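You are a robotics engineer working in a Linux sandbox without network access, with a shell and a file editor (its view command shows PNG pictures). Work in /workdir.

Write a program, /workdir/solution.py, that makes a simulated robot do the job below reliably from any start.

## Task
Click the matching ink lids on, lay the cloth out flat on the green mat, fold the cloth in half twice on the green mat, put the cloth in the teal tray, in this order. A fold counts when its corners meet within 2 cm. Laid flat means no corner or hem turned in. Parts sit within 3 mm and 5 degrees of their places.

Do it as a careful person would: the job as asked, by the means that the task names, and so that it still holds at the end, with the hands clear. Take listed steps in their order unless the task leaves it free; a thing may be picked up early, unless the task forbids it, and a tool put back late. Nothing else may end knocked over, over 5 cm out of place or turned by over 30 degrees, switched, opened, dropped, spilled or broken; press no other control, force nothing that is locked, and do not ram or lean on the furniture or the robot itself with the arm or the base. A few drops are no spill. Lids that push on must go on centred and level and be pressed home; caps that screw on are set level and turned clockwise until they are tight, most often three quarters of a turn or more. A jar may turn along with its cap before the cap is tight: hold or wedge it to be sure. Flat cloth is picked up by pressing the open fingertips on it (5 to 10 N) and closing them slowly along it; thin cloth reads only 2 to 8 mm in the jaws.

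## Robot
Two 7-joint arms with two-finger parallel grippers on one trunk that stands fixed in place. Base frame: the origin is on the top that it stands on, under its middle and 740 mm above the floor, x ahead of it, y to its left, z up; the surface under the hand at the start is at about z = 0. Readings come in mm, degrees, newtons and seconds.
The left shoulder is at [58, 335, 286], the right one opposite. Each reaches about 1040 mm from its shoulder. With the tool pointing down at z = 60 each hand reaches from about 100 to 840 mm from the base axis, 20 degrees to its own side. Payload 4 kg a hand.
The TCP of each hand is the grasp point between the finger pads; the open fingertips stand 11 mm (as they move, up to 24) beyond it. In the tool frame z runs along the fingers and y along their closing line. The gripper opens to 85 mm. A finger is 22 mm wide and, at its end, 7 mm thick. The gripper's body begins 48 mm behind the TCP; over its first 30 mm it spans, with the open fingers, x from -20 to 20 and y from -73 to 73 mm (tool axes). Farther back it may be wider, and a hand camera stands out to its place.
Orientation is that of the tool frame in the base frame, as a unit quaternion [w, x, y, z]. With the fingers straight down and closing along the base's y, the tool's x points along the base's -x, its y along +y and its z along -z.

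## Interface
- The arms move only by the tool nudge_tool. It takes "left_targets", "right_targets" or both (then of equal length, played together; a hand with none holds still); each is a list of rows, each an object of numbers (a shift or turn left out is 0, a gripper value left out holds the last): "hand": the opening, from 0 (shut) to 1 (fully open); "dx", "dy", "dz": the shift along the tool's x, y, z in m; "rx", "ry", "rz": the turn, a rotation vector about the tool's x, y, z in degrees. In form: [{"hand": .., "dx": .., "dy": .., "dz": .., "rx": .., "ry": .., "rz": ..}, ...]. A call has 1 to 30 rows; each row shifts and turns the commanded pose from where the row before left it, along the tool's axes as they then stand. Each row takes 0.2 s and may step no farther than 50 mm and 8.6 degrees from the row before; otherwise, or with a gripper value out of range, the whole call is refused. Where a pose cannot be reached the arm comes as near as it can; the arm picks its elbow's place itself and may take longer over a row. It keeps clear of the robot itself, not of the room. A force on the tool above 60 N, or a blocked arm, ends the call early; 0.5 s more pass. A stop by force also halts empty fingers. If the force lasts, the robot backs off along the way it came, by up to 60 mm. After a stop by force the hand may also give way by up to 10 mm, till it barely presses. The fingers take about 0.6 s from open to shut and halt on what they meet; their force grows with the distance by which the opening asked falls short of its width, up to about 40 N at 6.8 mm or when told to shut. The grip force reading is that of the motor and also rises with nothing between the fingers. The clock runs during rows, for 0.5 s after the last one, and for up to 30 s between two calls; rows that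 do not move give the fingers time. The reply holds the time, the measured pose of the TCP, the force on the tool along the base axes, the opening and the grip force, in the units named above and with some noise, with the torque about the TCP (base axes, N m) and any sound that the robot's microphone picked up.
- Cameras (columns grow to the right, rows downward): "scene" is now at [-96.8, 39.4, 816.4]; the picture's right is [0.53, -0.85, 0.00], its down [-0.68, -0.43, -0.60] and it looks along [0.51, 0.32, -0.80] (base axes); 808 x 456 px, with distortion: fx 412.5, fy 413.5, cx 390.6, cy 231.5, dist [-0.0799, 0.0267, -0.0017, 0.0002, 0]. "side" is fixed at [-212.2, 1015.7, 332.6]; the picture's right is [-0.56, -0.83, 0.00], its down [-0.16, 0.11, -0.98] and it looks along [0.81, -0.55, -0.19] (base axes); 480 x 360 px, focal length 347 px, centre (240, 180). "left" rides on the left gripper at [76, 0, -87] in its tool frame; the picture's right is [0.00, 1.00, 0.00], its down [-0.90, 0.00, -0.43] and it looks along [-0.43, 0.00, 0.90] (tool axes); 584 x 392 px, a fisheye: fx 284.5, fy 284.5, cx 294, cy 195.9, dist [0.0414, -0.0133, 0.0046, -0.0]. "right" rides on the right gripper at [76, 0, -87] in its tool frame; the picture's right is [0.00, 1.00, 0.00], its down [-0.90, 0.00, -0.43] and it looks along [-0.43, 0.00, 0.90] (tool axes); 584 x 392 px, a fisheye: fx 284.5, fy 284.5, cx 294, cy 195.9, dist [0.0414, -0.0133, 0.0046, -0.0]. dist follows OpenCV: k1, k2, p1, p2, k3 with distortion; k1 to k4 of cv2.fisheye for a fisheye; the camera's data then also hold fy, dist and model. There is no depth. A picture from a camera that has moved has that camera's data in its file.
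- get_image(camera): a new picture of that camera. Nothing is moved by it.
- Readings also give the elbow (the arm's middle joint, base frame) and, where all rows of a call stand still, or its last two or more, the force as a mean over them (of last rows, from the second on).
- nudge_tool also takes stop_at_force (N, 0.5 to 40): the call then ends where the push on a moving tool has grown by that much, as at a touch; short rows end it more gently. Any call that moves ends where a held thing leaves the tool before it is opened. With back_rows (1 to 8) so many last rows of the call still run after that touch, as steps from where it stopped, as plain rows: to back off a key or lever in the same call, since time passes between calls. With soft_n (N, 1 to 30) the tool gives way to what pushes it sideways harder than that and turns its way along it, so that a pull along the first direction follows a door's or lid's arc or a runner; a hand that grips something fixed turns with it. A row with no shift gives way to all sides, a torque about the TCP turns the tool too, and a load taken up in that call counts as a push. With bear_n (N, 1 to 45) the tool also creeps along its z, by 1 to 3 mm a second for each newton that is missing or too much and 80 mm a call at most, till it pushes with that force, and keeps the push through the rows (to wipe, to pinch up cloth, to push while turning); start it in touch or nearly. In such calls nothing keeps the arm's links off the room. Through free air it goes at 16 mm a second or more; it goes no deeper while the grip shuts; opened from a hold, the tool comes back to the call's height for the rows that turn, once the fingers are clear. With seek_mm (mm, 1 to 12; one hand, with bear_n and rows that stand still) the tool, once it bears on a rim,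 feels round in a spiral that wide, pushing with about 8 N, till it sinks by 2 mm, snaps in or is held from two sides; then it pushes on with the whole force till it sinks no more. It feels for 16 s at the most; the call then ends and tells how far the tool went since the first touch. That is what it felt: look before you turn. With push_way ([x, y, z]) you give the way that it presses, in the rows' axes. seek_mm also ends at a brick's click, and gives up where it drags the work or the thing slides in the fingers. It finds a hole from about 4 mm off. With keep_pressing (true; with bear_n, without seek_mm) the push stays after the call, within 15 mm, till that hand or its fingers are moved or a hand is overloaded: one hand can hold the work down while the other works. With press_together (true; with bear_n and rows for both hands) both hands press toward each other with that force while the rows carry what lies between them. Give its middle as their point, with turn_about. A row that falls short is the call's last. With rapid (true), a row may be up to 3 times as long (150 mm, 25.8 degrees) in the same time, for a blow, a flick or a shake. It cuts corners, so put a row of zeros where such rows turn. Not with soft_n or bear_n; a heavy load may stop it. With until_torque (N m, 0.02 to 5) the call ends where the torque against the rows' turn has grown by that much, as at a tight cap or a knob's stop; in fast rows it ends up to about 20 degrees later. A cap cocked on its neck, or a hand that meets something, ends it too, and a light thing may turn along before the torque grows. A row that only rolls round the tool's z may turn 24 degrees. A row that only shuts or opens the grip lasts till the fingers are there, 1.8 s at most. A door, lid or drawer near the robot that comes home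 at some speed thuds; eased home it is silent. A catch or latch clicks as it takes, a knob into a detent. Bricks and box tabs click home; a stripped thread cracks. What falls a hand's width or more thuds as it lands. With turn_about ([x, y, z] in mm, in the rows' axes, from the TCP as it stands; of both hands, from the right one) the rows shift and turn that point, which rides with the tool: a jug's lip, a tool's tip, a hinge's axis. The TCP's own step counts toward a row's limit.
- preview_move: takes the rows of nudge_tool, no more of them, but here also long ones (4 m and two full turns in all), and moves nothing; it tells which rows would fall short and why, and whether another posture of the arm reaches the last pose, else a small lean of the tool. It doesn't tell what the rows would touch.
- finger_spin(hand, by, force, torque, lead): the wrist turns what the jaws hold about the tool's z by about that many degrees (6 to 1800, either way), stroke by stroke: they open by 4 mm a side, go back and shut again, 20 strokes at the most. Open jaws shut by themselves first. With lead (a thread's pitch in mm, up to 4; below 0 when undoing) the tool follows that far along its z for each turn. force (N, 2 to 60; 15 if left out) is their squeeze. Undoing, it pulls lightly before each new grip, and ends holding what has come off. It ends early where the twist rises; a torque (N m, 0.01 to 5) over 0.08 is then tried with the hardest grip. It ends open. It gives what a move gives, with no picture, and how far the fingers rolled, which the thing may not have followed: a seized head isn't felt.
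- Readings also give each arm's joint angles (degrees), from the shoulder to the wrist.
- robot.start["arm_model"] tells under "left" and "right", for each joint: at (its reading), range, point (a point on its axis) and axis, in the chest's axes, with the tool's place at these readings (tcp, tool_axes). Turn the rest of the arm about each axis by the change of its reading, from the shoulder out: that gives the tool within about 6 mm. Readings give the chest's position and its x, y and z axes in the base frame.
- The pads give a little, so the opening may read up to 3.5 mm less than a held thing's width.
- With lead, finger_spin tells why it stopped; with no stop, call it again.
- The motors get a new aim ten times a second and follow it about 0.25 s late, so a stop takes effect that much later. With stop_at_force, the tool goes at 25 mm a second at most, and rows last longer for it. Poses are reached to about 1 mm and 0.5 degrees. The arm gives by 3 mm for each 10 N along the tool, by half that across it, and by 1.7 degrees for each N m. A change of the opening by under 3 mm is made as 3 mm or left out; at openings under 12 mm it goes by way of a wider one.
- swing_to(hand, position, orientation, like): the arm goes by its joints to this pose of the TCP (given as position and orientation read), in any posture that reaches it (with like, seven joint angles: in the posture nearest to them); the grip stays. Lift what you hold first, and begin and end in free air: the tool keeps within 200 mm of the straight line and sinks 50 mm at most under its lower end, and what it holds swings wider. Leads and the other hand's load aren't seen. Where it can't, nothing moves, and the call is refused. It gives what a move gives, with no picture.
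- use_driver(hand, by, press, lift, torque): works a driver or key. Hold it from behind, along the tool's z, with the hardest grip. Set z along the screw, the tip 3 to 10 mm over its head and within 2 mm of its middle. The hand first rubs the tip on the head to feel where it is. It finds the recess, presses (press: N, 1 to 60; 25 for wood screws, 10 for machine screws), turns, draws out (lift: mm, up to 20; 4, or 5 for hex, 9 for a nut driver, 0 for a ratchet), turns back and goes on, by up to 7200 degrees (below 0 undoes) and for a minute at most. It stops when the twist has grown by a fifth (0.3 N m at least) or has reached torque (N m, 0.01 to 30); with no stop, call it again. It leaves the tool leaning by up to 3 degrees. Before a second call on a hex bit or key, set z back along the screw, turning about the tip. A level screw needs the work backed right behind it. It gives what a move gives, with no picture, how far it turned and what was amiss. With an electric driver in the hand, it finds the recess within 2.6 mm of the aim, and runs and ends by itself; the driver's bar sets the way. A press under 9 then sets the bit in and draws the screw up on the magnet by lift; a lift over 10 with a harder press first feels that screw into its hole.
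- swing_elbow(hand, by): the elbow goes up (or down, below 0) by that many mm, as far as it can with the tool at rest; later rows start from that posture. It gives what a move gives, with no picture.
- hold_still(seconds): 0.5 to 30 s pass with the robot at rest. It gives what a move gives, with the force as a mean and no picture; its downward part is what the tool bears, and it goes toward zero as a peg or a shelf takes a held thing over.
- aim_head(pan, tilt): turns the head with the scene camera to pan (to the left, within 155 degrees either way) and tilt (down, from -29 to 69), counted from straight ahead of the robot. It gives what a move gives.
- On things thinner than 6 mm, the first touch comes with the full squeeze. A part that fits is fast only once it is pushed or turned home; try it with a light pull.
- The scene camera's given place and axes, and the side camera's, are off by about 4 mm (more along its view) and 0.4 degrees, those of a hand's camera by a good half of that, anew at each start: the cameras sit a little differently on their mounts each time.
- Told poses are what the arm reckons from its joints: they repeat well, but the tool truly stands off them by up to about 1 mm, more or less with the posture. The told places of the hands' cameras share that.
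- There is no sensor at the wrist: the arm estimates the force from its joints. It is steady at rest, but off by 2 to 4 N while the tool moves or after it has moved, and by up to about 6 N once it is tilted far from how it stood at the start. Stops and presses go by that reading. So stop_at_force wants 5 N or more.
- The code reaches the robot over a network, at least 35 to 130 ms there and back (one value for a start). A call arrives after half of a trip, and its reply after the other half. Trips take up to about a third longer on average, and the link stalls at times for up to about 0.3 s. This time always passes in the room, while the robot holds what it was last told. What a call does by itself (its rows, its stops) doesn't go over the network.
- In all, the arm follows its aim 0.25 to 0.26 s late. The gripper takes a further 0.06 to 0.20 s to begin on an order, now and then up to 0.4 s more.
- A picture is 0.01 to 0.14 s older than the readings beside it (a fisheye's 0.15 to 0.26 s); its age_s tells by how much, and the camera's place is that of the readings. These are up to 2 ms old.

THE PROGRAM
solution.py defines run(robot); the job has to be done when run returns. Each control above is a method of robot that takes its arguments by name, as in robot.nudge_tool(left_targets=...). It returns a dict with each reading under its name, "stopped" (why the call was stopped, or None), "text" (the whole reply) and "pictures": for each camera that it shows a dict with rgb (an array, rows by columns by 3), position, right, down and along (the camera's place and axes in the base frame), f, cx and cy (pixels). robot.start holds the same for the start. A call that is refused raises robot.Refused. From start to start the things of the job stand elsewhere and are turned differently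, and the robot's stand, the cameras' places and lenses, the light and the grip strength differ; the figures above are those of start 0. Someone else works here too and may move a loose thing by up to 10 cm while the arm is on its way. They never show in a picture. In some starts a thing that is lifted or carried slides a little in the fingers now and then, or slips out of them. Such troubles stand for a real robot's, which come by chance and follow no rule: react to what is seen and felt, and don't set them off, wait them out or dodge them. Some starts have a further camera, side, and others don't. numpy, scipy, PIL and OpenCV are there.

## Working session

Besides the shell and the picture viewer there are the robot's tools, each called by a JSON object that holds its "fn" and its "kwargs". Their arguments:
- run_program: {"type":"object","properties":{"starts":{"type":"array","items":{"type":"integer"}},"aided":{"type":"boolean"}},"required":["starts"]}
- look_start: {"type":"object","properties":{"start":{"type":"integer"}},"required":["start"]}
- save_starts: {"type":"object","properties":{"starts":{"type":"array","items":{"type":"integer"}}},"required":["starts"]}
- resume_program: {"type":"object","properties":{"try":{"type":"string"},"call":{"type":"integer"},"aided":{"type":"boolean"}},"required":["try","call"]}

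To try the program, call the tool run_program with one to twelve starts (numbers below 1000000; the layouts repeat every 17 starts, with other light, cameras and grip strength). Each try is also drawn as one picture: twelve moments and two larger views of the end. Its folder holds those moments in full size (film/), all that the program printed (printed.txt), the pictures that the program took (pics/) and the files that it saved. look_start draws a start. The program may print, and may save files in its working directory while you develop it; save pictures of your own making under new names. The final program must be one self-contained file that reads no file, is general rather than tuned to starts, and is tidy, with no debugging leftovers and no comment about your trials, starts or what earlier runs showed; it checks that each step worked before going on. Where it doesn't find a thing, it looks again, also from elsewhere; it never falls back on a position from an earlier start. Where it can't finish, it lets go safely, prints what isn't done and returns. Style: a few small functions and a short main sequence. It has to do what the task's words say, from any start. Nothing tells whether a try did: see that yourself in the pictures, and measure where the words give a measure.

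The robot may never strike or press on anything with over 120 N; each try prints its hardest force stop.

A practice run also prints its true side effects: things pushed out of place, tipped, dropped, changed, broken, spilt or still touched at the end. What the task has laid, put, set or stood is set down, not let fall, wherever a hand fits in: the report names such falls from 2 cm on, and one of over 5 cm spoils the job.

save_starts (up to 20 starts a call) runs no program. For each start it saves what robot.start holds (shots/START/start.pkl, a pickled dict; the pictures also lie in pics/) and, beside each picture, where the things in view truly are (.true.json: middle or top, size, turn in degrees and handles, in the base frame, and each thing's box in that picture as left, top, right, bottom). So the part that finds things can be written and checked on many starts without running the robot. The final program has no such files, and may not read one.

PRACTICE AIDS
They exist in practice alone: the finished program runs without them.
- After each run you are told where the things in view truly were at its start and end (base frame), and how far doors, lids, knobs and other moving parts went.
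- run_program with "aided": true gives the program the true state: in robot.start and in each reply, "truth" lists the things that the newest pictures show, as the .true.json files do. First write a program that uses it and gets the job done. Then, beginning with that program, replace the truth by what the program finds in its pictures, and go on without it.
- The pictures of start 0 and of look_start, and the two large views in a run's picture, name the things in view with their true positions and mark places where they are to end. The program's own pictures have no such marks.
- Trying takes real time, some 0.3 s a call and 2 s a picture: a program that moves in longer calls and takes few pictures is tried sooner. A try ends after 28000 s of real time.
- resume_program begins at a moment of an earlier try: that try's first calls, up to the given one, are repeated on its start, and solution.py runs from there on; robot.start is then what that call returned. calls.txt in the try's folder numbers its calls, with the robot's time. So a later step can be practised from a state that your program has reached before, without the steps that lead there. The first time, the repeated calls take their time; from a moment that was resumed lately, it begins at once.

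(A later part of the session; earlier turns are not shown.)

```bash
cd /workdir; cat dev/cloth.py
```

```text
# ---------------------------------------------------------------- looking round

CAMERA = (76, 0, -87)                        # a hand's camera, in the tool frame
PARKED = pose((330, -200), 220, 20)          # where the right hand waits
CLOTH = np.array([275., 312.])               # the cloth's sides, mm


def look_down(arms, xy, yaw, height):
    """A picture from the left hand's camera that has xy in the middle of its clear part."""
    for tilt in range(10, 60, 2):
        eye = np.r_[xy - height * np.tan(np.radians(tilt - 9.5)) * way(yaw), height]
        p = np.r_[eye - attitude(yaw, tilt).apply(CAMERA), yaw, tilt, 0]
        if reaches(L, p):
            break
    arms.raise_elbows()
    arms.insist({L: (p, 85), R: (PARKED, 85)})
    return arms.look(L)


def find_green(arms, name, z, sides):
    """Find the mat or the tray from afar, then measure it from above."""
    for aside in (0, 120, -120):
        far = look_down(arms, way(45) * 850 + way(135) * aside, 45, 450)
        for picture in (far, None):
            rough = green_thing(picture or arms.look('scene'), (750, 600), z, sides)
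            close = rough and green_thing(look_down(arms, rough.middle, rough.yaw, 470), rough.middle, z, sides)
            if close:
                return close
    raise Trouble(f'the {name} cannot be found')


def find_cloth(arms, mat, near, height=470, z=4):
    """Look for the cloth near a place, then elsewhere, till it is seen whole."""
    for xy in (near, mat.middle, mat.at(-300, -130), mat.at(0, -230), mat.at(-500, -100)):
        for _ in range(2):
            view = View(look_down(arms, xy, mat.yaw, height), xy, 300, z, 1.5)
            mask = cloth_mask(view, mat)
            if mask is None:
                break
            cloth = Cloth(view, mask)
            log('   cloth', mat.own(cloth.middle), f'{100 * cloth.area / CLOTH.prod():.0f}', cloth.whole, mat.own(cloth.corners()))  #DBG
            if cloth.whole and gap(cloth.middle, xy) < 120:
                return cloth
            xy, height = cloth.middle, 500
    raise Trouble('the cloth cannot be found')


# ---------------------------------------------------------------- the block of ink pads

def find_block(arms, near):
    for aside in (0, 60, -60):
        ink = ink_things(look_down(arms, near + aside * way(135), 45, 400), LID_ON_PAD[1][1])
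        if ink:
            return Frame(ink.middle, ink.yaw, BLOCK)
    raise Trouble('the block of ink pads cannot be found')


def move_block(arms, block, goal):
    """Take the block by its long sides and set it down with its middle at goal, turned as it was."""
    for _ in range(4):
        yaw = 20 + wrap(block.yaw - 20, 180)
        tilt = min(over(L, xy, 0, yaw)[4] for xy in (block.middle, goal))
        at = lambda xy, z, opening: (over(L, xy, z - sink(opening), yaw, tilt), opening)
        arms.go(L, at(block.middle, 70, 85))
        if arms.go(L, at(block.middle, 40, 85)) and arms.go(L, at(block.middle, 4, 85), step=5, stop_at_force=10):
            arms.go(L, at(block.middle, 3, 58), at(block.middle, 3, 58))
            arms.go(L, (arms.aim[L], 0))
            held = arms.aim[L]
            shift = np.r_[goal - block.middle, 0, 0, 0, 0]
            if abs(arms.opening(L) - BLOCK[1]) < 6:
                arms.go(L, held + [0, 0, 8, 0, 0, 0], held + shift + [0, 0, 8, 0, 0, 0], step=20)
                arms.go(L, raised(arms.aim[L] - [0, 0, 11, 0, 0, 0], 0), step=2, stop_at_force=10)
        arms.go(L, (arms.aim[L], 85))
        arms.go(L, raised(arms.aim[L], 100))
        block = find_block(arms, goal)
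        if gap(block.middle, goal) < 12:
            return block
    raise Trouble('the block of ink pads could not be moved')


def clear_mat(arms, mat, block, cloth):
    """If the block stands on the mat, set it beside it; returns where the block is then."""
    if mat.outside(rectangle(block.middle, block.yaw, *BLOCK)).min() > 5:
        return block
    spots = [mat.at(-mat.size[0] / 2 - a, b) for a in (125, 165) for b in (80, 110, 50)]
    return move_block(arms, block, max(spots, key=lambda xy: min(Frame(xy, block.yaw, BLOCK).outside(cloth.outline).min(), 50)))


# ---------------------------------------------------------------- handling cloth

WALL = -325                                  # the hands stay to the left of this, in the mat's axes


def sink(opening):
    """How much higher the fingertips stand when open than when shut."""
    return 13 * (opening / 85) ** 2.4


def over(hand, xy, z, yaw, tilt=0):
    """The pose with the shut fingertips' lowest edge at xy, z, as near that tilt as the arm reaches."""
    poses = (pose(xy, z + 11 * abs(np.sin(np.radians(t))), yaw, t) for t in sorted(range(-60, 75), key=lambda t: abs(t - tilt)))
    return next((p for p in poses if reaches(hand, p)), pose(xy, z, yaw, 30))


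class Grip:
    """The fingertips of one hand on the cloth: where, with which yaw and tilt, and from which opening."""

    def __init__(self, hand, xy, yaw, tilt=0, opening=50, floor=2):
        self.hand, self.xy, self.yaw, self.opening, self.floor = hand, xy, yaw, opening, floor
        self.tilt = over(hand, xy, floor - 10, yaw, tilt)[4]

    def at(self, z, opening=0, shift=0):
        """The goal that has the fingertips so high above the floor, and shifted so far."""
        return over(self.hand, self.xy + shift, self.floor + z - sink(opening), self.yaw, self.tilt), opening

    def closing(self, share):
        return self.at(-2, share * self.opening if share > 0.25 else 0)


def pinch(arms, grips):
    """Press the open fingertips on the cloth and close them along it; true if all hands hold cloth."""
    at = lambda z: {g.hand: g.at(z, g.opening) for g in grips}
    if arms.halted(at(110), at(50)) or arms.halted(at(14), at(-2), step=25):
        return False
    arms.move(*({g.hand: g.closing(share) for g in grips} for share in np.linspace(0.9, 0.1, 9)))
    log('GRIP', [(arms.opening(g.hand), g.tilt) for g in grips])  #DBG
    return holds_cloth(arms, grips)


def holds_cloth(arms, grips):
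    return all(1 < arms.opening(g.hand) < 20 for g in grips)


def unpinch(arms, grips):
    """Undo a pinch: press down, open the fingertips along the cloth and lift them."""
    stages = [{g.hand: g.closing(share) for g in grips} for share in np.linspace(0.3, 1, 8)]
    if not arms.halted({g.hand: g.at(-2) for g in grips}, step=15):
        arms.insist(stages[0])
        arms.move(*stages[1:])
    let_go(arms, [g.hand for g in grips], grips[0].opening)


def let_go(arms, hands, opening):
    arms.insist({hand: (arms.aim[hand], opening) for hand in hands})
    arms.insist({hand: raised(arms.aim[hand], 130) for hand in hands}, step=30)


def drag(arms, mat, strokes):
    """Slide the cloth under the shut fingertips; strokes has a start and a shift for each hand used."""
    grips = {}
    for hand, (start, shift) in strokes.items():
        yaw = mat.yaw if len(strokes) > 1 else heading(start - SHOULDER[hand][:2])
        grips[Grip(hand, start, yaw, over(hand, start + shift, -4, yaw)[4], floor=0)] = shift
    at = lambda share, z: {g.hand: g.at(z + 2 * (mat.outside(g.xy + share * shift) < 5), 0, share * shift) for g, shift in grips.items()}
    if not (arms.halted(at(0, 110), at(0, 45)) or arms.halted(at(0, 8), at(0, -0.5), step=20)):
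        arms.move(*(at(share, -0.5) for share in (0.25, 0.5, 0.75, 1)), step=10)
    arms.insist({hand: raised(arms.aim[hand], 80) for hand in strokes})


# ---------------------------------------------------------------- laying the cloth out

def off_block(xy, yaw, block):
    """The place nearest xy at which the open fingers don't touch the block."""
    while block.outside(rectangle(xy, yaw, 22, 66)).min() < 6:
        xy = xy + 2 * unit(xy - block.at(np.clip(block.own(xy)[0], -80, 80), 0))
    return xy


def facing(cloth, mat, ends):
    """The way that a side of the cloth faces, as the nearest of the mat's own axes."""
    out = way(heading(ends[1] - ends[0]) + 90)
    a, b = mat.axes @ out * np.sign(out @ (np.mean(ends, 0) - cloth.middle))
    return np.array([np.sign(a), 0] if abs(a) > abs(b) else [0, np.sign(b)])


def clear_grip(mat, block, hand, xy, yaw, tilt):
    """A grip near xy that keeps the fingers off the block and the wrist off the wall."""
    a, b = mat.own(off_block(xy, yaw, block))
    xy = mat.at(a, max(b, WALL))
    for turn in np.linspace(wrap(yaw - mat.yaw), 0, 10):
        grip = Grip(hand, xy, mat.yaw + turn, tilt, P['opening'], 2 * (mat.outside(xy) < 0))
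        if mat.own((wrist(hand, grip.at(0)[0]) + SHOULDER[hand])[:2])[1] > WALL - 1:
            break
    return grip


def spread(arms, mat, block, ends, out, span):
    """Take the cloth at the ends of a side, let it hang and draw it out flat the way that side faces.

    A side that runs along the mat is drawn across the mat; one that runs across it, along the free table beside it.
    """
    along = np.abs(out[::-1])
    ends = dict(zip((R, L), sorted(ends, key=lambda xy: mat.own(xy) @ along)))
    turn = wrap(heading(ends[L] - ends[R]) - heading(along @ mat.axes))
    lane = np.clip(mat.own(rectangle(block.middle, block.yaw, *BLOCK))[:, 1].min() - 175, -180, -140)
    finish = {(0, 1): (span / 2 - 140, 175), (0, -1): (span / 2 - 140, -190), (-1, 0): (-520, lane), (1, 0): (-230, lane)}[tuple(out)]
    place = lambda hand, back, span: mat.at(*(finish - back * out + (1 if hand == L else -1) * span / 2 * along))
    yaws = {R: mat.yaw, L: mat.yaw + 45 * along[1]}
    tilts = {hand: over(hand, place(hand, 0, span), -10, yaws[hand], 15 * along[0])[4] for hand in yaws}
    grips = [clear_grip(mat, block, hand, xy, yaws[hand] + turn, min(tilts[hand], P['tilt'])) for hand, xy in ends.items()]
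    hang = lambda back, z, span: {hand: over(hand, place(hand, back, span), z, yaws[hand], tilts[hand]) for hand in yaws}
    if not pinch(arms, grips):
        return let_go(arms, yaws, 50)
    slack = min(max(gap(*ends.values()), 170), span)
    apart = (slack - gap(*ends.values())) / 2 * unit(ends[L] - ends[R])
    arms.move({g.hand: g.at(130, 0, apart if g.hand == L else -apart) for g in grips}, step=35)
    arms.insist(hang(200, 325, slack), hang(320, 325, slack), step=35)
    if not arms.move(hang(320, 325, span), step=4, stop_at_force=7):
        span = gap(arms.tip(L), arms.tip(R)) - 25
    log('SPAN', span)  #DBG
    arms.raise_elbows()
    arms.insist(hang(300, 270, span), hang(90, 55, span), hang(0, 12, span), step=30)
    unpinch(arms, [Grip(hand, place(hand, 0, span), yaws[hand], tilts[hand], P['release'], 2 * (out[1] > 0)) for hand in yaws])


def best_side(cloth, mat, last):
    """The side to take next: with square corners, in reach, and not the one that was just held."""
    corners = cloth.corners()

    def merit(ends):
        out = facing(cloth, mat, ends)
        reach = min(over(R, xy, -10, mat.yaw)[4] for xy in ends) <= 55 and mat.own(ends)[:, 1].min() > WALL - 30
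        worth = sum(map(cloth.squareness, ends)) + 0.15 * abs(out[1]) - 0.3 * (out @ last > 0) + 2 * reach
        log('   side', out, np.array([cloth.squareness(e) * 100 for e in ends]), gap(*ends), round(worth, 2))  #DBG
        return worth

    return max((corners[[i - 1, i]] for i in range(4)), key=merit)


def flat_frame(cloth, mat):
    """The rectangle that the cloth would cover if its straight hems stayed where they are."""
    def misfit(p):
        outside = Frame(p[:2], p[2], size).outside(cloth.outline[::3])
        return np.sum(np.maximum(outside - 2, 0) / 3 - 1 / (1 + (outside / 4) ** 2))

    around = Frame.round(cloth.outline, mat.yaw)
    size = CLOTH if around.size[0] < 296 else CLOTH[::-1]
    fits = [optimize.minimize(misfit, np.r_[around.at(*(size - around.size) / 2 * sign), around.yaw], method='Powell')
            for sign in product((-1, 1), repeat=2)]
    best = min(fits, key=lambda fit: fit.fun).x
    return Frame(best[:2], best[2], size)


def flaws(cloth, frame):
    """Where the outline falls short of the flat cloth's: by how much, the place and the way out; worst first."""
    found = []
    for a, b in product((-1, 0, 1), repeat=2):
        if a or b:
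            ideal, outward = frame.at(*frame.size / 2 * (a, b)), unit(np.array([a, b]) @ frame.axes)
            edge = cloth.outline[gap(cloth.outline, ideal).argmin()]
            found.append(((ideal - edge) @ outward - 3 * abs(a * b), edge, outward))
    return sorted(found, key=lambda flaw: -flaw[0])


def lies_flat(cloth):
    """Whether the outline is four straight hems of their full lengths."""
    corners = cloth.corners()
    sides = gap(corners, np.roll(corners, 1, 0))
    short = min((np.tile(size, 2) - sides).max() for size in (CLOTH, CLOTH[::-1]))
    bent = max(abs(cv2.pointPolygonTest(np.float32(corners), tuple(map(float, xy)), True)) for xy in cloth.outline[::3])
    log('   flat?', sides, short, bent)  #DBG
    return short < 11 and bent < 8


def pull_onto_mat(arms, mat, cloth, frame):
    """Pull the cloth to the middle of the mat by the side that faces that way; a hem tucked under behind rolls out."""
    a, b = -mat.own(frame.middle) - (10, 0)
    if abs(b) > 0.7 * abs(a):
        side = np.sign(b)
        goal = Frame(mat.at(-10, 0), mat.yaw, frame.size)
        places = {hand: (frame.size / 2 - 18) * (end, side) for hand, end in ((R, -1), (L, 1))}
        tips = {hand: cloth.outline[gap(cloth.outline, frame.at(*place * 1.2)).argmin()] for hand, place in places.items()}
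        drag(arms, mat, {hand: (cloth.within(tips[hand], 22), goal.at(*place) - frame.at(*place)) for hand, place in places.items()})
    else:
        edge = cloth.outline[gap(cloth.outline, frame.at(np.sign(a) * frame.size[0] / 2, 0)).argmin()]
        drag(arms, mat, {L: (cloth.within(edge, 14), np.array([a, b]) @ mat.axes)})


def smooth(arms, mat, cloth):
    """Pull the cloth to its place and stroke out what falls short; returns it and whether it then lies flat on the mat."""
    worst = np.inf
    for _ in range(P['rounds']):
        if cloth.area < 0.62 * CLOTH.prod() or mat.outside(cloth.middle) > 0:
            break
        frame = flat_frame(cloth, mat)
        found = flaws(cloth, frame)
        log('FLAWS', mat.own(frame.middle), frame.yaw - mat.yaw, frame.size, [(round(f[0]), frame.own(frame.middle + f[2]).round().astype(int).tolist()) for f in found])  #DBG
        flat = lies_flat(cloth)
        if flat and mat.outside(cloth.outline).max() < -7:
            return cloth, True
        if flat or gap(frame.middle, mat.at(-10, 0)) > 35:
            pull_onto_mat(arms, mat, cloth, frame)
        elif found[0][0] > worst - 2:
            break
        else:
            worst = found[0][0]
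            for short, edge, outward in found[:2]:
                if short > max(5, worst / 2):
                    drag(arms, mat, {L: (edge - 14 * outward, (short + 6) * outward)})
        cloth = find_cloth(arms, mat, mat.middle)
    return cloth, False


def lay_flat(arms, mat, block, cloth):
    out = np.zeros(2)
    for _ in range(P['passes']):
        if cloth.area < 0.42 * CLOTH.prod():
            side = cloth.horns()
            ends, span = [cloth.within(end, 22) for end in side], 230
            out = facing(cloth, mat, side)
        else:
            side = best_side(cloth, mat, out)
            out = facing(cloth, mat, side)
            along = unit(side[1] - side[0])
            inward = way(heading(along) + 90)
            ends = side + P['inset'] * inward + [18 * along, -18 * along]
            span = CLOTH[int(gap(*side) > 290)] - 36 - P['slack']
        log('PASS', out, [mat.own(e).round().tolist() for e in ends])  #DBG
        spread(arms, mat, block, ends, out, span)
        cloth, flat = smooth(arms, mat, find_cloth(arms, mat, mat.at(-10, 50 * out[1]) if out[1] else mat.at(-390, -170)))
        if flat:
            return cloth
    raise Trouble('the cloth does not lie flat')


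# ---------------------------------------------------------------- folding

def named_corners(cloth, mat):
    """The corners of the outline: near right, far right, far left, near left."""
    corners = cloth.corners()
    return np.roll(corners, -mat.own(corners).sum(1).argmin(), 0)


def fold_first(arms, mat, cloth):
    """Lift the cloth by the middles of its near and far hems, so that its halves hang, and lay them down as one."""
    c = named_corners(cloth, mat)
    near, far = (c[0] + c[3]) / 2, (c[1] + c[2]) / 2
    along, half = unit(far - near), CLOTH[int(gap(near, far) < 294)] / 2
    right = way(heading(along) - 90)
    grips = [Grip(R, near + 22 * along, heading(along)), Grip(L, far - 18 * along, heading(along))]
    at = lambda back, z, opening=0: {g.hand: g.at(z, opening, (110 - back) * right) for g in grips}
    if pinch(arms, grips):
        arms.move(at(110, 60), at(half + 25, half + 28), step=30)
        arms.insist(at(half + 15, half - 3), at(40, 28), at(0, 6), step=20)
    let_go(arms, (L, R), 40)


def fold_second(arms, mat, strip):
    """Raise a ridge across the strip from its crease, hang the strip by that and lay its halves down as one."""
    frame = Frame.round(strip.outline, mat.yaw)
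    crease = strip.outline[gap(strip.outline, frame.at(0, -frame.size[1] / 2)).argmin()]
    across, half = frame.axes[1], frame.size[0] / 2
    grip = Grip(L, frame.at(0, frame.own(crease)[1] + 2), frame.yaw - 90, opening=70, floor=3)
    if not pinch(arms, [grip]):
        return let_go(arms, [L], 50)
    gone = 0
    for lift, pull, down, opening, shift in P['walk']:
        lifted = lambda opening: grip.at(lift - 3, opening, (gone + pull) * across)
        lowered = lambda opening: grip.at(down - 3, opening, (gone + pull + shift) * across)
        arms.go(L, lifted(0), step=15)
        arms.insist({L: lifted(opening)})
        arms.go(L, lowered(opening), step=10)
        arms.go(L, lowered(0), lowered(0))
        log('GRIP', arms.opening(L))  #DBG
        gone += pull + shift
    arms.go(L, grip.at(80, 0, gone * across), grip.at(half + 45, 0, gone * across), step=30)
    at = lambda b, z, opening=0: (over(L, mat.at(-10, b), z - sink(opening), mat.yaw), opening)
    arms.go(L, at(P['sweep'][0][0], half + 45), step=30)
    if 'side' in arms.robot.start['pictures']: arms.look('side')  #DBG
    arms.insist(*({L: at(b, z + (half - 137) * (z > 60))} for b, z in P['sweep']), step=20)
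    b = P['sweep'][-1][0]
    arms.insist({L: at(b, 12, 30)})
    arms.go(L, at(b - 40, 14, 30), step=10)
    let_go(arms, [L], 30)
```

```bash
cd /workdir; for f in dev/m1.py dev/x0.py dev/x1.py dev/hand.py dev/e6.py dev/e7.py dev/e9.py dev/seq.py dev/story.py; do echo "### $f"; cat $f; done
```

```text
### dev/m1.py


P = {}
def run(robot):
    arms = Arms(robot)
    pick = lambda *v: v[arms.rng.integers(len(v))]
    P.update(passes=4, rounds=6, inset=pick(15, 20), opening=pick(42, 50), slack=pick(12, 22), tilt=pick(20, 30), release=pick(50, 70),
             walk=[(45, 12, 25, 26, 30), (65, 10, pick(32, 38), 30, 36)],
             sweep=pick([(270, 95), (180, 90), (60, 50), (-50, 12)], [(190, 150), (170, 125), (40, 100), (-40, 40), (-80, 12)]))
    log('PARAM', P)
    try:
        mat = find_green(arms, 'mat', 2, (300, 460))
        block = find_block(arms, mat.at(-260, 70))
        cloth = find_cloth(arms, mat, mat.at(-300, -130), 430, 8)
        block = clear_mat(arms, mat, block, cloth)
        cloth = lay_flat(arms, mat, block, cloth)
        log('STAGE FLAT')
        fold_first(arms, mat, cloth)
        strip = find_cloth(arms, mat, mat.at(-10, -40), 400, 6)
        log('STAGE STRIP')
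        fold_second(arms, mat, strip)
        packet = find_cloth(arms, mat, mat.at(-10, 0), 300, 8)
        log('STAGE PACKET')
    except Trouble as t:
        log('FAILED', t)
### dev/x0.py


P = {}
def setup(robot):
    arms = Arms(robot)
    arms.look('scene')
    m = arms.truth['green mat']
    return arms, Frame(np.array(m.get('top', m.get('centre')))[:2], 45, (380, 360))

def tc(arms):
    return np.array(arms.truth['cloth']['own_corners'], float)

def peek(arms, mat, what):
    arms.look('side' if 'side' in arms.robot.start['pictures'] or SIDE else 'scene')
    k = tc(arms)
    log('PEEK', what, np.c_[mat.own(k[:, :2]), k[:, 2]].round().astype(int).tolist(), 'w', arms.opening(L))

def report(arms, mat, what):
    k = tc(arms)
    log('STAGE', what, np.c_[mat.own(k[:, :2]), k[:, 2]].round().astype(int).tolist())
SIDE = True
### dev/x1.py

def lay_cone(arms, mat, grip, tilt):
    a, b = mat.own(grip.xy)
    arms.go(L, grip.at(60, 0, -10 * mat.axes[1]), step=15)
    peek(arms, mat, 'lift 60')
    arms.go(L, over(L, mat.at(a, b - 50), 140, grip.yaw, (grip.tilt + tilt) / 2), step=20)
    peek(arms, mat, 'lift 140')
    arms.go(L, over(L, mat.at(a, b - 60), 235, grip.yaw, tilt), step=20)
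    peek(arms, mat, 'hang')
    at = lambda b, z, opening=0: (over(L, mat.at(0, b), z - sink(opening), mat.yaw, tilt), opening)
    arms.go(L, at(170, 225), step=30)
    peek(arms, mat, 'turned')
    arms.go(L, at(150, 185), at(60, 140), step=20)
    peek(arms, mat, 'half')
    arms.go(L, at(-70, 35), at(-100, 12), step=20)
    peek(arms, mat, 'down')
    arms.insist({L: at(-100, 12, 30)})
    arms.go(L, at(-130, 14, 30), step=10)
    let_go(arms, [L], 30)


def run(robot):
    arms, mat = setup(robot)
    k = tc(arms)[:, :2]
    top, bottom = k[[2, 3]], k[[1, 0]]
    along = unit(bottom[1] - bottom[0]); out = way(heading(along) + 90)
    report(arms, mat, 'BEGIN')
    for t, b, end in zip(top, bottom, (1, -1)):
        drag(arms, mat, {L: (t - 45 * out + 50 * end * along, -((t - b) @ out + MARGIN) * out)})
    strip = find_cloth(arms, mat, mat.at(-10, -40), 400, 6)
    report(arms, mat, 'PUSHED')
    k = tc(arms)[:, :2]
    hem = (k[0] + k[1]) / 2
    grip = Grip(L, hem - (4 + 11) * out, heading(-out), 20, 50, 3)
    pinch(arms, [grip])
    lay_cone(arms, mat, grip, -10)
    find_cloth(arms, mat, mat.at(-10, 0), 330, 8)
    report(arms, mat, 'PACKET')
MARGIN = 10
### dev/hand.py


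# ---------------------------------------------------------------- handling cloth

def over(hand, xy, z, yaw, tilt=None):
    """The pose with the shut fingertips' lowest edge at xy, z, leaning no more than the reach asks."""
    for lean in [tilt] if tilt is not None else sorted(range(-30, 80), key=abs):
        p = pose(xy, z + 11 * abs(np.sin(np.radians(lean))), yaw, lean)
        if reaches(hand, p):
            break
    return p


def sink(opening):
    """How much higher the fingertips stand when open than when shut."""
    return 13 * (opening / 85) ** 2.4


def pinch(arms, spots, opening=50, floor=2.0, press=2.0):
    """Press the open fingertips on the cloth and close them along it; spots is {hand: (xy, yaw)}."""
    tilts = {hand: over(hand, xy, floor - 8, yaw)[4] for hand, (xy, yaw) in spots.items()}
    at = lambda z, w: {hand: (over(hand, xy, z, yaw, tilts[hand]), w) for hand, (xy, yaw) in spots.items()}
    arms.move(at(floor + 50, opening))
    arms.move(at(floor + 12, opening), at(floor - press - sink(opening), opening), step=25)
    arms.move(*(at(floor - press - sink(w), w) for w in [*np.arange(opening - 5, 13, -5), 0, 0]))
    return [arms.opening(hand) for hand in spots]


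def overview(arms, c, z=250):
    yaw = heading(c - SHOULDER[L][:2])
    arms.go(L, (np.array([*(c - 95 * way(yaw)), z, yaw, 20, 0]), 85))
    return arms.look(L)


def corners(arms):
    return np.array(arms.truth['cloth']['own_corners'])[:, :2]


def drag(arms, hand, start, end, yaw=None, force=5, floor=3.0, opening=0):
    yaw = heading(start - SHOULDER[hand][:2]) if yaw is None else yaw
    tilt = max(over(hand, xy, floor - 6, yaw)[4] for xy in (start, end))
    at = lambda xy, z: (over(hand, xy, z - sink(opening), yaw, tilt), opening)
    arms.go(hand, at(start, 50))
    arms.go(hand, at(start, 10), at(start, floor - 0.3 * force), step=15)
    arms.go(hand, at(end, floor - 0.3 * force), step=8)
    arms.go(hand, at(end, 50))


def leaning(hand, xy, z, yaw, opening=0, lean=None):
    """The pose with the lowest fingertip edge at z, leaning away from the shoulder as the reach asks."""
    outward = way(heading(np.subtract(xy, SHOULDER[hand][:2])) - 90)
    for angle in [lean] if lean is not None else range(0, 80):
        turn = Rotation.from_rotvec([*outward * angle, 0], degrees=True) * attitude(yaw, 0)
        low = np.abs(turn.as_matrix()[2, :2]) @ (11, opening / 2 + 4)
        y, pitch, roll = turn.as_euler('ZYX', degrees=True)
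        p = np.array([*(np.array([*xy, z + low]) - turn.apply([0, 0, FINGERTIP - sink(opening)])), y, -pitch, wrap(roll - 180)])
        if np.linalg.norm(wrist(hand, p)) <= REACH[1]:
            break
    return p


def turn_over(arms, corner, out0, target, out1, bite=38, short=50, sweep=40, height=None, floor=2.0, top=8, looks=False):
    """out0, out1: headings in which the corner points at first and at last."""
    start = corner - (bite - 25) * way(out0)
    end = target - short * way(out1)
    turn = wrap(out1 + 180 - out0)
    radial = heading((start + end) / 2 - SHOULDER[L][:2])
    yaw = min((out0 + 90, out0 - 90), key=lambda y: abs(wrap(y + turn / 2 - radial)))
    arms.go(L, over(L, start, 90, yaw))
    log('GRIP', pinch(arms, {L: (start, yaw)}, floor=floor))
    if looks: arms.look(L)
    height = height or 0.36 * gap(start, end)
    arc = [leaning(L, start + (end - start) * (1 - np.cos(t)) / 2, top + height * np.sin(t), yaw + turn * t / np.pi) for t in np.linspace(0, np.pi, 17)]
    arms.go(L, *arc)
    if looks: arms.look(L)
    at = lambda d, z, w: (leaning(L, end + d * way(out1), z, yaw + turn, w), w)
    arms.go(L, at(10, top, 20))
    if looks: arms.look(L)
    arms.go(L, at(15 + sweep, top, 30), step=10)
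    if looks: arms.look(L)
    arms.go(L, at(15 + sweep, 60, 30))


def fold_hem(arms, P, yaw, n, length, short=60, sweep=38, top=8, brush=10, height=None):
    """The hands hold a hem at P; fold it over along n to the point so far away."""
    span = length - short
    height = height or 0.4 * span
    at = lambda d, z, w=0: {h: (over(h, P[h] + d * n, z - sink(w), yaw) if abs(wrap(yaw - heading(P[h] - SHOULDER[h][:2]))) < 50 else leaning(h, P[h] + d * n, z, yaw, w), w) for h in P}
    arms.move(*(at(span * (1 - np.cos(t)) / 2, top + height * np.sin(t)) for t in np.linspace(0, np.pi, 17)[1:]))
    arms.move(at(span + 10, brush, 20))
    arms.move(at(span + 15 + sweep, brush, 30), step=10)
    arms.move(at(span + 15 + sweep, 70, 30))


def carry(hand, xy, z, yaw, opening=0):
    if abs(wrap(yaw - heading(xy - SHOULDER[hand][:2]))) < 50:
        return over(hand, xy, z - sink(opening), yaw), opening
    return leaning(hand, xy, z, yaw, opening), opening


def hang_and_lay(arms, P, yaw, n, drop, end, top=8, side=False):
    """The hands hold the cloth at P; lift it clear and lay it along n, ending so far on."""
    at = lambda d, z, w=0: {h: carry(h, P[h] + d * n, z, yaw, w) for h in P}
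    begin = end - drop - 25
    arms.move(at(0, 60), at(begin, drop + 30), step=30)
    if side: arms.look('side')
    arms.move(at(begin + 10, drop), at(end - 40, 30), at(end, top), step=20)
    arms.move(at(end, top, 40))
    arms.move(at(end + 10, 70, 40))


def edge_pinch(arms, spots, opening=50, floor=2.0, press=2.0):
    """spots is {hand: (xy of the inner finger's face, heading towards the hem, yaw)}; that finger stands still."""
    tilts = {h: over(h, xy + opening / 2 * way(out), floor - 8, yaw)[4] for h, (xy, out, yaw) in spots.items()}
    at = lambda z, w: {h: (over(h, xy + w / 2 * way(out), z, yaw, tilts[h]), w) for h, (xy, out, yaw) in spots.items()}
    arms.move(at(floor + 50, opening))
    arms.move(at(floor + 12, opening), at(floor - press - sink(opening), opening), step=25)
    arms.move(*(at(floor - press - sink(w), w) for w in [*np.arange(opening - 5, 13, -5), 0, 0]))
    return [arms.opening(hand) for hand in spots]


def rolled(tip, out, yaw, roll, opening, inner=True, tilt=0):
    """Pose with a fingertip's face (or the middle) at tip; the finger on the side out is lower by the roll."""
    u = np.r_[way(out), 0]
    turn = Rotation.from_rotvec(np.cross([0, 0, 1], u) * roll, degrees=True)
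    middle = np.asarray(tip, float) + (turn.apply(u) * opening / 2 if inner else 0) + [0, 0, 11 * abs(np.sin(np.radians(tilt)))]
    r = turn * attitude(yaw, tilt)
    y, pitch, rl = r.as_euler('ZYX', degrees=True)
    return np.array([*(middle - r.apply([0, 0, FINGERTIP - sink(opening)])), y, -pitch, wrap(rl - 180)]), opening


def hem_pinch(arms, xy, out, yaw, opening=52, floor=4.0, press=3.0, drop=2.5):
    pose_at = lambda z, w, tilt: rolled([*xy, z], out, yaw, min(np.degrees(drop / (w + 7)), 8), w, tilt=tilt)
    tilt = next(t for t in sorted(range(-60, 60), key=abs) if all(reaches(L, pose_at(0, w, t)[0]) for w in (0, opening)))
    at = lambda z, w: pose_at(z, w, tilt)
    log('tilt', tilt)
    arms.go(L, at(floor + 50, opening))
    arms.go(L, at(floor + 12, opening), at(floor - press, opening), step=25)
    arms.go(L, *(at(floor - press, w) for w in [*np.arange(opening - 5, 13, -5), 0, 0]))
    log('GRIP', arms.opening(L))
    return tilt
### dev/e6.py

M = np.array([641., 535.]); T = np.array([822., 819.])
A = lambda a, bb: M + a * way(45) + bb * way(135)

def run(robot):
    b = Arms(robot)
    b.look(L)
    k = corners(b)
    hem0, hem1 = (k[1] + k[2]) / 2, (k[0] + k[3]) / 2
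    e = unit(hem1 - hem0); n = np.array([-e[1], e[0]])
    P = {L: hem0 - 60 * n + 42 * e}
    yaw = heading(e) - 90
    b.go(L, over(L, P[L], 100, yaw))
    log('GRIP', edge_pinch(b, {L: (P[L], heading(-e), yaw)}))
    b.look(L)
    k = corners(b)
    fold_hem(b, P, yaw, e, ((k[0] + k[3]) / 2 - P[L]) @ e, short=55, top=12, brush=11)
    overview(b, M)
    k = corners(b)
    hem = k.mean(0)
    crease = hem - 135 * e - 70 * n
    P = {L: crease + 42 * e}
    b.go(L, over(L, P[L], 100, yaw))
    log('GRIP', edge_pinch(b, {L: (P[L], heading(-e), yaw)}, 55))
    b.look(L)
    b.go(L, carry(L, P[L], 60, yaw), carry(L, P[L] + 60 * e, 180, yaw), step=30)
    b.look('side')
    u = way(45)
    b.go(L, carry(L, T + 75 * u, 170, -45), step=30)
    b.look('side')
    b.go(L, carry(L, T + 70 * u, 110, -45), carry(L, T - 20 * u, 40, -45), carry(L, T - 45 * u, 16, -45), step=20)
    b.look('side')
    b.go(L, carry(L, T - 45 * u, 16, -45, 35))
    b.go(L, carry(L, T - 45 * u, 100, -45, 35))
    b.go(L, pose((760, 660), 260, 40, 35)); b.look(L)
### dev/e7.py

M = np.array([641., 535.]); T = np.array([822., 819.])
A = lambda a, bb: M + a * way(45) + bb * way(135)

def run(robot):
    b = Arms(robot)
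    b.look(L)
    hem0, hem1 = np.array([524., 437.]), np.array([719., 633.])
    e = unit(hem1 - hem0); n = np.array([-e[1], e[0]])
    mid = (hem0 + hem1) / 2
    yaw = heading(e) - 90
    P = {L: mid - 75 * n}
    b.go(L, over(L, P[L], 100, yaw))
    log('GRIP', pinch(b, {L: (P[L], yaw)}, W2, floor=HOVER, press=0))
    b.look(L)
    at = lambda d, z, w=0: carry(L, P[L] + d * e, z, yaw, w)
    b.go(L, at(0, 60), at(-100, 160), step=30)
    b.look('side')
    b.go(L, at(-110, 135), at(-50, 105), at(20, 45), at(40, 12), step=20)
    b.go(L, at(40, 12, 40))
    b.go(L, at(45, 70, 40))
    overview(b, M)
    k = corners(b)
    crease = P[L] + (40 + 12) * e
    Q = crease - BITE * e
    b.go(L, over(L, Q, 100, yaw))
    log('GRIP', edge_pinch(b, {L: (Q, heading(e), yaw)}, BITE + 20))
    b.look(L)
    b.go(L, carry(L, Q, 60, yaw), carry(L, Q - 30 * e, 180, yaw), step=30)
    b.look('side')
    u = way(45)
    b.go(L, carry(L, T - 100 * u, 190, 45), carry(L, T + 85 * u, 170, 135), step=30)
    b.look('side')
    b.go(L, carry(L, T + 85 * u, 135, 135), carry(L, T + 25 * u, 110, 135), carry(L, T - 45 * u, 50, 135), carry(L, T - 62 * u, 16, 135), step=20)
    b.go(L, carry(L, T - 62 * u, 16, 135, 30))
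    b.go(L, carry(L, T - 62 * u, 100, 135, 30))
    b.go(L, pose((760, 660), 260, 40, 35)); b.look(L)
### dev/e9.py

M = np.array([641., 535.]); T = np.array([822., 819.])
A = lambda a, bb: M + a * way(45) + bb * way(135)

def run(robot):
    b = Arms(robot)
    b.look(L)
    k = corners(b)
    hem1, hem0 = (k[1] + k[2]) / 2, (k[0] + k[3]) / 2
    e = unit(hem1 - hem0); n = -np.array([-e[1], e[0]])
    mid = (hem0 + hem1) / 2 - Y * n
    half = gap(hem0, hem1) / 2
    yaw = heading(-n)
    P = mid - (half - BITE) * e
    b.go(L, over(L, P, 100, yaw))
    tilt = hem_pinch(b, P, heading(-e), yaw, BITE + 12)
    b.look(L)
    r = half - BITE + EXTRA
    at = lambda t, w=0, more=0: rolled([*(mid - (r + more) * np.cos(t) * e), 4 + (r + more) * np.sin(t)], heading(-e), yaw, ROLL * t / last, w, False, tilt * max(0, 1 - t / 1.5))
    last = np.pi - np.arcsin(H / r)
    b.go(L, *(at(t) for t in np.linspace(0.25, last, 12)))
    b.look('side')
    b.go(L, at(last, OPEN))
    b.look('side')
    b.go(L, at(last, OPEN, 70))
    overview(b, M)
### dev/seq.py
# python3 dev/seq.py SIZE run_dir... : all looks of resumed runs, cropped round the cloth; prints the PEEK/STAGE/GRIP lines
import pickle,cv2,numpy as np,sys,glob,re
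sys.path.insert(0,'/workdir/dev'); from geo import project
from top import top
S=int(sys.argv[1]); rows=[]
def crop(f):
    pic,truth,_=pickle.load(open(f,'rb')); c=truth['cloth']
    if f.endswith('left.pkl'): return cv2.resize(top(f,170,340/S),(S,S))
    uv=project(pic,np.array(c['own_corners']+[c['centre']],float)); m=uv[-1]
    rr=max(np.abs(uv-m).max()*1.3,55); s=S/(2*rr)
    im=cv2.warpAffine(pic['rgb'][:,:,::-1],np.array([[s,0,S/2-s*m[0]],[0,s,S/2-s*m[1]]]),(S,S),flags=cv2.INTER_CUBIC)
    for i,q in enumerate(uv[:4]):
        pt=tuple(((q-m)*s+S/2).astype(int).tolist()); cv2.circle(im,pt,2,(0,0,255),-1); cv2.putText(im,str(i),(pt[0]+4,pt[1]),0,0.45,(0,0,255),1)
    cv2.putText(im,f[5:8]+' '+f.split('look')[1][:-4],(4,14),0,0.45,(0,255,255),1); return im
n=1800//S
for r in sys.argv[2:]:
    d=glob.glob(f'runs/{r}*')[0]
    for l in open(d+'/log.txt'):
        if re.match('PEEK|STAGE|GRIP|FAILED|NOTE',l): print(l.rstrip().replace('np.float64',''))
        elif 'stopped in' in l or 'leant' in l: print(l[:8],l[l.index("['") if "['" in l else l.index('["'):][:170])
    ims=[crop(f) for f in sorted(glob.glob(d+'/look*')) if not f.endswith('001_scene.pkl')]
    ims+=[ims[0]*0]*(-len(ims)%n); rows+=[np.hstack(ims[i:i+n]) for i in range(0,len(ims),n)]
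cv2.imwrite('/tmp/a.png',np.vstack(rows))
### dev/story.py
# python3 dev/story.py RUN : short account of each start
import sys,glob,re,ast,numpy as np
for d in sorted(glob.glob(f'runs/{sys.argv[1]}_*'),key=lambda d:int(d.split('start')[1])):
    if len(sys.argv)>2 and d.split('start')[1] not in sys.argv[2].split(','): continue
    out=[];last=None;n=0
    for l in open(d+'/log.txt'):
        m=re.match(r'\[(\d+)\]',l)
        if m: n=m.group(1)
        if l.startswith('PARAM'): P=ast.literal_eval(l[6:]); out.append(' '.join(f'{k}={v if not isinstance(v,list) else str(v[-1]).replace(" ","")}' for k,v in P.items() if k not in('passes','rounds'))+'\n   ')
        elif 'picture left' in l and '[[' in l:
            m=re.search(r'(\[\[.*\]\]) (\S+) (\S+)',l); last=np.array(eval(m.group(1)))
        elif l.startswith('   cloth'): out.append(f"{n}:{l.split(']')[1].split()[0]}")
        elif l.startswith('PASS'): out.append('P'+{'[-1.0, 0.0]':'-a','[1.0, 0.0]':'+a','[0.0, 1.0]':'+b','[0.0, -1.0]':'-b'}[re.match(r'PASS (\[.*?\])',l).group(1).replace('-0.0','0.0')])
        elif l.startswith('GRIP'): out.append('g'+'/'.join(re.findall(r'(?:GRIP |\[\(|, \()([\d.]+)',l)))
        elif 'left the tool' in l: out.append('SLIP')
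        elif 'leant' in l or 'blocked' in l or '60 N' in l and 'passed' in l: out.append('KNOCK@'+n)
        elif l.startswith('STAGE') or l.startswith('FAILED'):
            g=lambda i,j: round(float(np.linalg.norm(last[i]-last[j])))
            out.append(l.strip().replace('STAGE ','\n    ')+(' '+str({f'{i}{j}':g(i,j) for i in range(4) for j in range(i) if g(i,j)<120}).replace("'",'') if 'STRIP' in l or 'PACKET' in l or 'TRAY' in l else ''))
    print(d.split('_')[1],' '.join(out))
```

```bash
cd /workdir; cat dev/lids.py; ls runs | tail -30
```

```text
# ---------------------------------------------------------------- the ink lids

COLOURS = ('red', 'green', 'blue')
LID = ((39, 0), (39, 16))                    # outlines as squares: side and height, mm
PAD = ((39, 10), (39, 17), (29, 25.5))
LID_ON_PAD = ((39, 10), (39, 33))
BLOCK = (190, 56)
PAD_PITCH = 65
PAD_RISE = 17                                # a seated lid is this much higher than a lying one


class Ink:
    """The places of the pads and of the loose lids, by colour."""

    def __init__(self, pads, lids):
        self.pads, self.lids = pads, lids
        first, last = max(combinations(pads.values(), 2), key=lambda ends: gap(*ends))
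        self.middle, self.yaw = (first + last) / 2, heading(last - first)

    def from_block(self, points):
        """How far points lie outside the block, in mm; below 0 on it."""
        over = np.abs((points - self.middle) @ np.array([way(self.yaw), way(self.yaw + 90)]).T) - (95, 28)
        return over.max(-1)

    def room(self, points, colour):
        """How near the points come to the block or to a lid of another colour."""
        others = [gap(points, xy).min() - 24 for c, xy in self.lids.items() if c != colour]
        return min([self.from_block(points).min(), *others])


def colour_spots(view, colour):
    """The middle of each patch of an ink colour, and how clearly it shows the dark rim of a pad."""
    lines = cv2.morphologyEx(np.log(view.rgb.max(2) + 4), cv2.MORPH_BLACKHAT, view.disc(11))
    patches = view.blobs(view.tidied(view.tidied(view.coloured(colour), 1, 3), 7, 13), 450, 4200)
    inner = lambda middle: gap(view.xy, middle) < 17
    middles = [view.xy[patch].mean(0) for patch in patches]
    return [(middle, np.percentile(lines[inner(middle)], 92)) for middle in middles]


def row_misfit(spots):
    """How far three spots are from being the row of pads, in mm."""
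    first, middle, last = min(((a, b, c) for i in range(3) for a, b, c in [np.roll(spots, i, 0)]),
                              key=lambda r: gap((r[0] + r[2]) / 2, r[1]))
    return gap((first + last) / 2, middle) + abs(gap(first, last) - 2 * PAD_PITCH) / 2


def ink_things(picture, z=17):
    """The pads and lids that a picture shows, or None if it doesn't show the row of pads."""
    view = View(picture, (450, 350), 400, z, 1.5)
    spots = [colour_spots(view, colour) for colour in COLOURS]
    cost = lambda three: row_misfit([s[0] for s in three]) - 10 * min(sum(s[1] for s in three), 1)
    pads = min(product(*spots), key=cost, default=None)
    if pads is None or row_misfit([s[0] for s in pads]) > 14:
        return None
    lids = {colour: min((s for s in found if s is not pad), key=lambda s: gap(s[0], pad[0]))[0]
            for colour, found, pad in zip(COLOURS, spots, pads) if len(found) > 1}
    return Ink({colour: pad[0] for colour, pad in zip(COLOURS, pads)}, lids)


def fit_square(picture, colour, near, shape):
    """Place and yaw of the thing of this colour and shape that a close picture shows near a place."""
    view = View(picture, near, 60, shape[-1][1], 1.0)
    patches = view.blobs(view.tidied(view.coloured(colour), 7, 9), 500, 4200)
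    if not patches:
        return None
    patch = view.inside(view.xy[min(patches, key=lambda p: gap(view.xy[p].mean(0), near))]) > -0.5
    other = np.any([view.coloured(name) for name in HUES if name != colour], 0)
    votes = patch * 1.0 - (other & ~patch) - 0.15 * ~patch

    def cover(p):
        corners = [view.drawn(rectangle(p[:2], p[2], side, side), z) for side, z in shape]
        return np.clip(view.inside(np.vstack(corners)) / 1.5 + 0.5, 0, 1)

    loss = lambda p: -(cover(p) * votes).sum()
    start = min((np.r_[view.xy[patch].mean(0), yaw] for yaw in range(0, 90, 10)), key=loss)
    best = optimize.minimize(loss, start, method='Nelder-Mead', options={
        'initial_simplex': start + np.vstack([np.zeros(3), np.diag([3, 3, 6])]), 'xatol': 0.1, 'fatol': 0.2}).x
    covered = cover(best) > 0.5
    fit_square.q = ((covered & patch).sum() / covered.sum(), (covered & patch).sum() / patch.sum(), view.seen[covered].mean())  #DBG
    log('   fit', colour, best, np.round(fit_square.q, 2).tolist())  #DBG
    whole = view.seen[covered].mean() > 0.97 and (covered & patch).sum() > 0.5 * covered.sum()
    return (best[:2], best[2]) if whole else None


def find_ink(arms, colour=None):
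    """Look for the pads, and for the lid of a colour, from one place after another."""
    found = None
    for xy, z, yaw in (((450, 420), 260, 20), ((470, 300), 280, -10), ((400, 480), 230, 50)):
        arms.go(L, raised(arms.aim[L], 130), pose(xy, z, yaw))
        for camera in ('scene', L):
            ink = ink_things(arms.look(camera))
            log('   ink', ink and (np.round(list(ink.pads.values())).tolist(), {c: np.round(v).tolist() for c, v in ink.lids.items()}))  #DBG
            if ink and colour in (None, *ink.lids):
                return ink
            found = ink or found
    if not found:
        raise Trouble('the ink pads cannot be found')
    return found


def raised(p, z):
    return np.array([*p[:2], max(p[2], z), *p[3:]])


def lid_pose(xy, rise, yaw, tilt):
    """The pose of a hand that holds a lid whose foot is at the height rise."""
    return pose(xy, rise + 10 + 11 * abs(np.sin(np.radians(tilt))), yaw, tilt, beyond=15)


def lid_grasp(ink, colour, xy, yaws):
    """The yaw at the lid, the yaw at its pad and the tilt for both: in reach, with room for the fingers."""
    options = []
    for yaw, pad_yaw in product(yaws, (ink.yaw, ink.yaw + 180)):
        fingers = np.vstack([rectangle(xy + side * way(yaw + 90), yaw, 22, 9) for side in (-31, 31)])
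        tilt = next((t for t in range(0, -36, -1) if reaches(L, lid_pose(xy, 0, yaw, t))
                     and reaches(L, lid_pose(ink.pads[colour], PAD_RISE, pad_yaw, t))), None)
        if tilt is not None:
            tight = max(0, 5 - ink.room(fingers, colour))
            options.append((3 * tight - tilt + 0.05 * (abs(wrap(yaw - 20)) + abs(wrap(pad_yaw - 20))), yaw, pad_yaw, tilt))
    if not options:
        raise Trouble(f'the {colour} lid lies out of reach')
    return min(options)[1:]


def close_look(arms, colour, shape, xy, yaw, tilt):
    """Hover short of a place and fit the square thing there, from a second spot if need be."""
    for back, aside in ((42, 0), (30, 20), (55, -20)):
        if not arms.go(L, lid_pose(xy - back * way(yaw) + aside * way(yaw + 90), 45, yaw, tilt)):
            raise Trouble(f'the hand was stopped near the {colour} lid or pad')
        found = fit_square(arms.look(L), colour, xy, shape)
        if found:
            return found
    raise Trouble(f'the {colour} lid or pad is no longer where it was')


def pick_lid(arms, ink, colour):
    """Take the lid by two sides; returns the yaw and tilt with which it goes on its pad."""
    xy = ink.lids.get(colour, ink.pads[colour])
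    rise = 20 if ink.from_block(xy) < -5 else 0
    shape = [(side, z + rise) for side, z in LID]
    yaw, _, tilt = lid_grasp(ink, colour, xy, [heading(xy - SHOULDER[L][:2])])
    arms.go(L, (lid_pose(xy, 90, yaw, tilt), 52))
    for _ in range(4):
        seen, turn = close_look(arms, colour, shape, xy, yaw, tilt)
        better, pad_yaw, tilt = lid_grasp(ink, colour, seen, turn + 90 * np.arange(4))
        steady = gap(seen, xy) < 8 and abs(wrap(better - yaw)) < 8
        xy, yaw = seen, better
        if steady:
            break
    arms.go(L, lid_pose(xy, rise + 24, yaw, tilt))
    if not arms.go(L, lid_pose(xy, rise, yaw, tilt), step=5, stop_at_force=9):
        arms.go(L, arms.aim[L] + [0, 0, 2, 0, 0, 0])
    arms.go(L, (arms.aim[L], 0))
    if not holds_lid(arms):
        raise Trouble(f'the {colour} lid was missed')
    return pad_yaw, tilt


def holds_lid(arms):
    return 35 < arms.opening(L) < 43


def carry_lid(arms, xy, yaw, tilt):
    """Carry the lid low, just clear of the other things."""
    above = lid_pose(xy, 45, yaw, tilt)
    arms.go(L, raised(arms.aim[L], above[2]), above, step=30)
    if not holds_lid(arms):
        raise Trouble('a lid slipped from the fingers')


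def press_lid(arms, xy, yaw, tilt):
    """Lower the lid onto its pad, feel for the fit and press; true if it clicked home."""
    arms.go(L, lid_pose(xy, 38, yaw, tilt), lid_pose(xy, PAD_RISE + 13, yaw, tilt), step=15)
    arms.heard = ''
    arms.go(L, lid_pose(xy, PAD_RISE - 3, yaw, tilt), step=2, stop_at_force=6)
    downward = attitude(yaw, tilt).inv().apply([0, 0, -1]).tolist()
    entered = lambda: arms.pose(L)[2] < lid_pose(xy, PAD_RISE + 5, yaw, tilt)[2]
    plain, seek = {}, {'seek_mm': 6}
    for manner in (plain, seek, plain) if entered() or 'snap' in arms.heard else (seek, plain):
        arms.nudge({L: [{}] * 8}, bear_n=20, push_way=downward, **manner)
        arms.ease(L)
        if 'snap' in arms.heard:
            return True
    return False


def set_lid_aside(arms, ink, colour, yaw, tilt):
    """Put the lid down on a free spot beside the block, where it settles level."""
    spots = [ink.middle + a * way(ink.yaw) + b * way(ink.yaw + 90) for a in (0, -50, 50) for b in (-75, 75)]
    spot = max(spots, key=lambda xy: (reaches(L, lid_pose(xy, 0, yaw, tilt)), wrap(heading(xy - ink.middle) - 45) > 0,
                                      ink.room(xy[None], colour)))
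    carry_lid(arms, spot, yaw, tilt)
    arms.go(L, lid_pose(spot, 0, yaw, tilt), step=5, stop_at_force=6)


def put_lid_on(arms, colour):
    ink = find_ink(arms, colour)
    yaw, tilt = pick_lid(arms, ink, colour)
    pad = ink.pads[colour]
    try:
        for _ in range(2):
            carry_lid(arms, pad - 42 * way(yaw), yaw, tilt)
            pad, turn = close_look(arms, colour, PAD, pad, yaw, tilt)
            yaw += wrap(turn - yaw, 90)
            if holds_lid(arms) and press_lid(arms, pad, yaw, tilt):
                return
        raise Trouble(f'the {colour} lid did not click')
    except Trouble:
        if holds_lid(arms):
            set_lid_aside(arms, ink, colour, yaw, tilt)
        raise


def let_go_of_lid(arms):
    arms.go(L, (arms.aim[L], 54))
    arms.go(L, raised(arms.aim[L], 100))


def put_lids_on(arms):
    for colour in COLOURS:
        for tries_left in range(5, -1, -1):
            try:
                put_lid_on(arms, colour)
                break
            except Trouble as trouble:
                log('TROUBLE', trouble)  #DBG
                if not tries_left:
                    raise
            finally:
                let_go_of_lid(arms)
    return find_ink(arms)
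036_start4
036_start5
036_start6
036_start8
036_start9
037_start0
037_start1
037_start10
037_start11
037_start14
037_start2
037_start3
037_start4
037_start5
037_start6
037_start8
037_start9
038_start0
038_start1
038_start11
038_start12
038_start13
038_start15
038_start3
038_start4
038_start5
038_start6
038_start7
038_start8
039_start8
```

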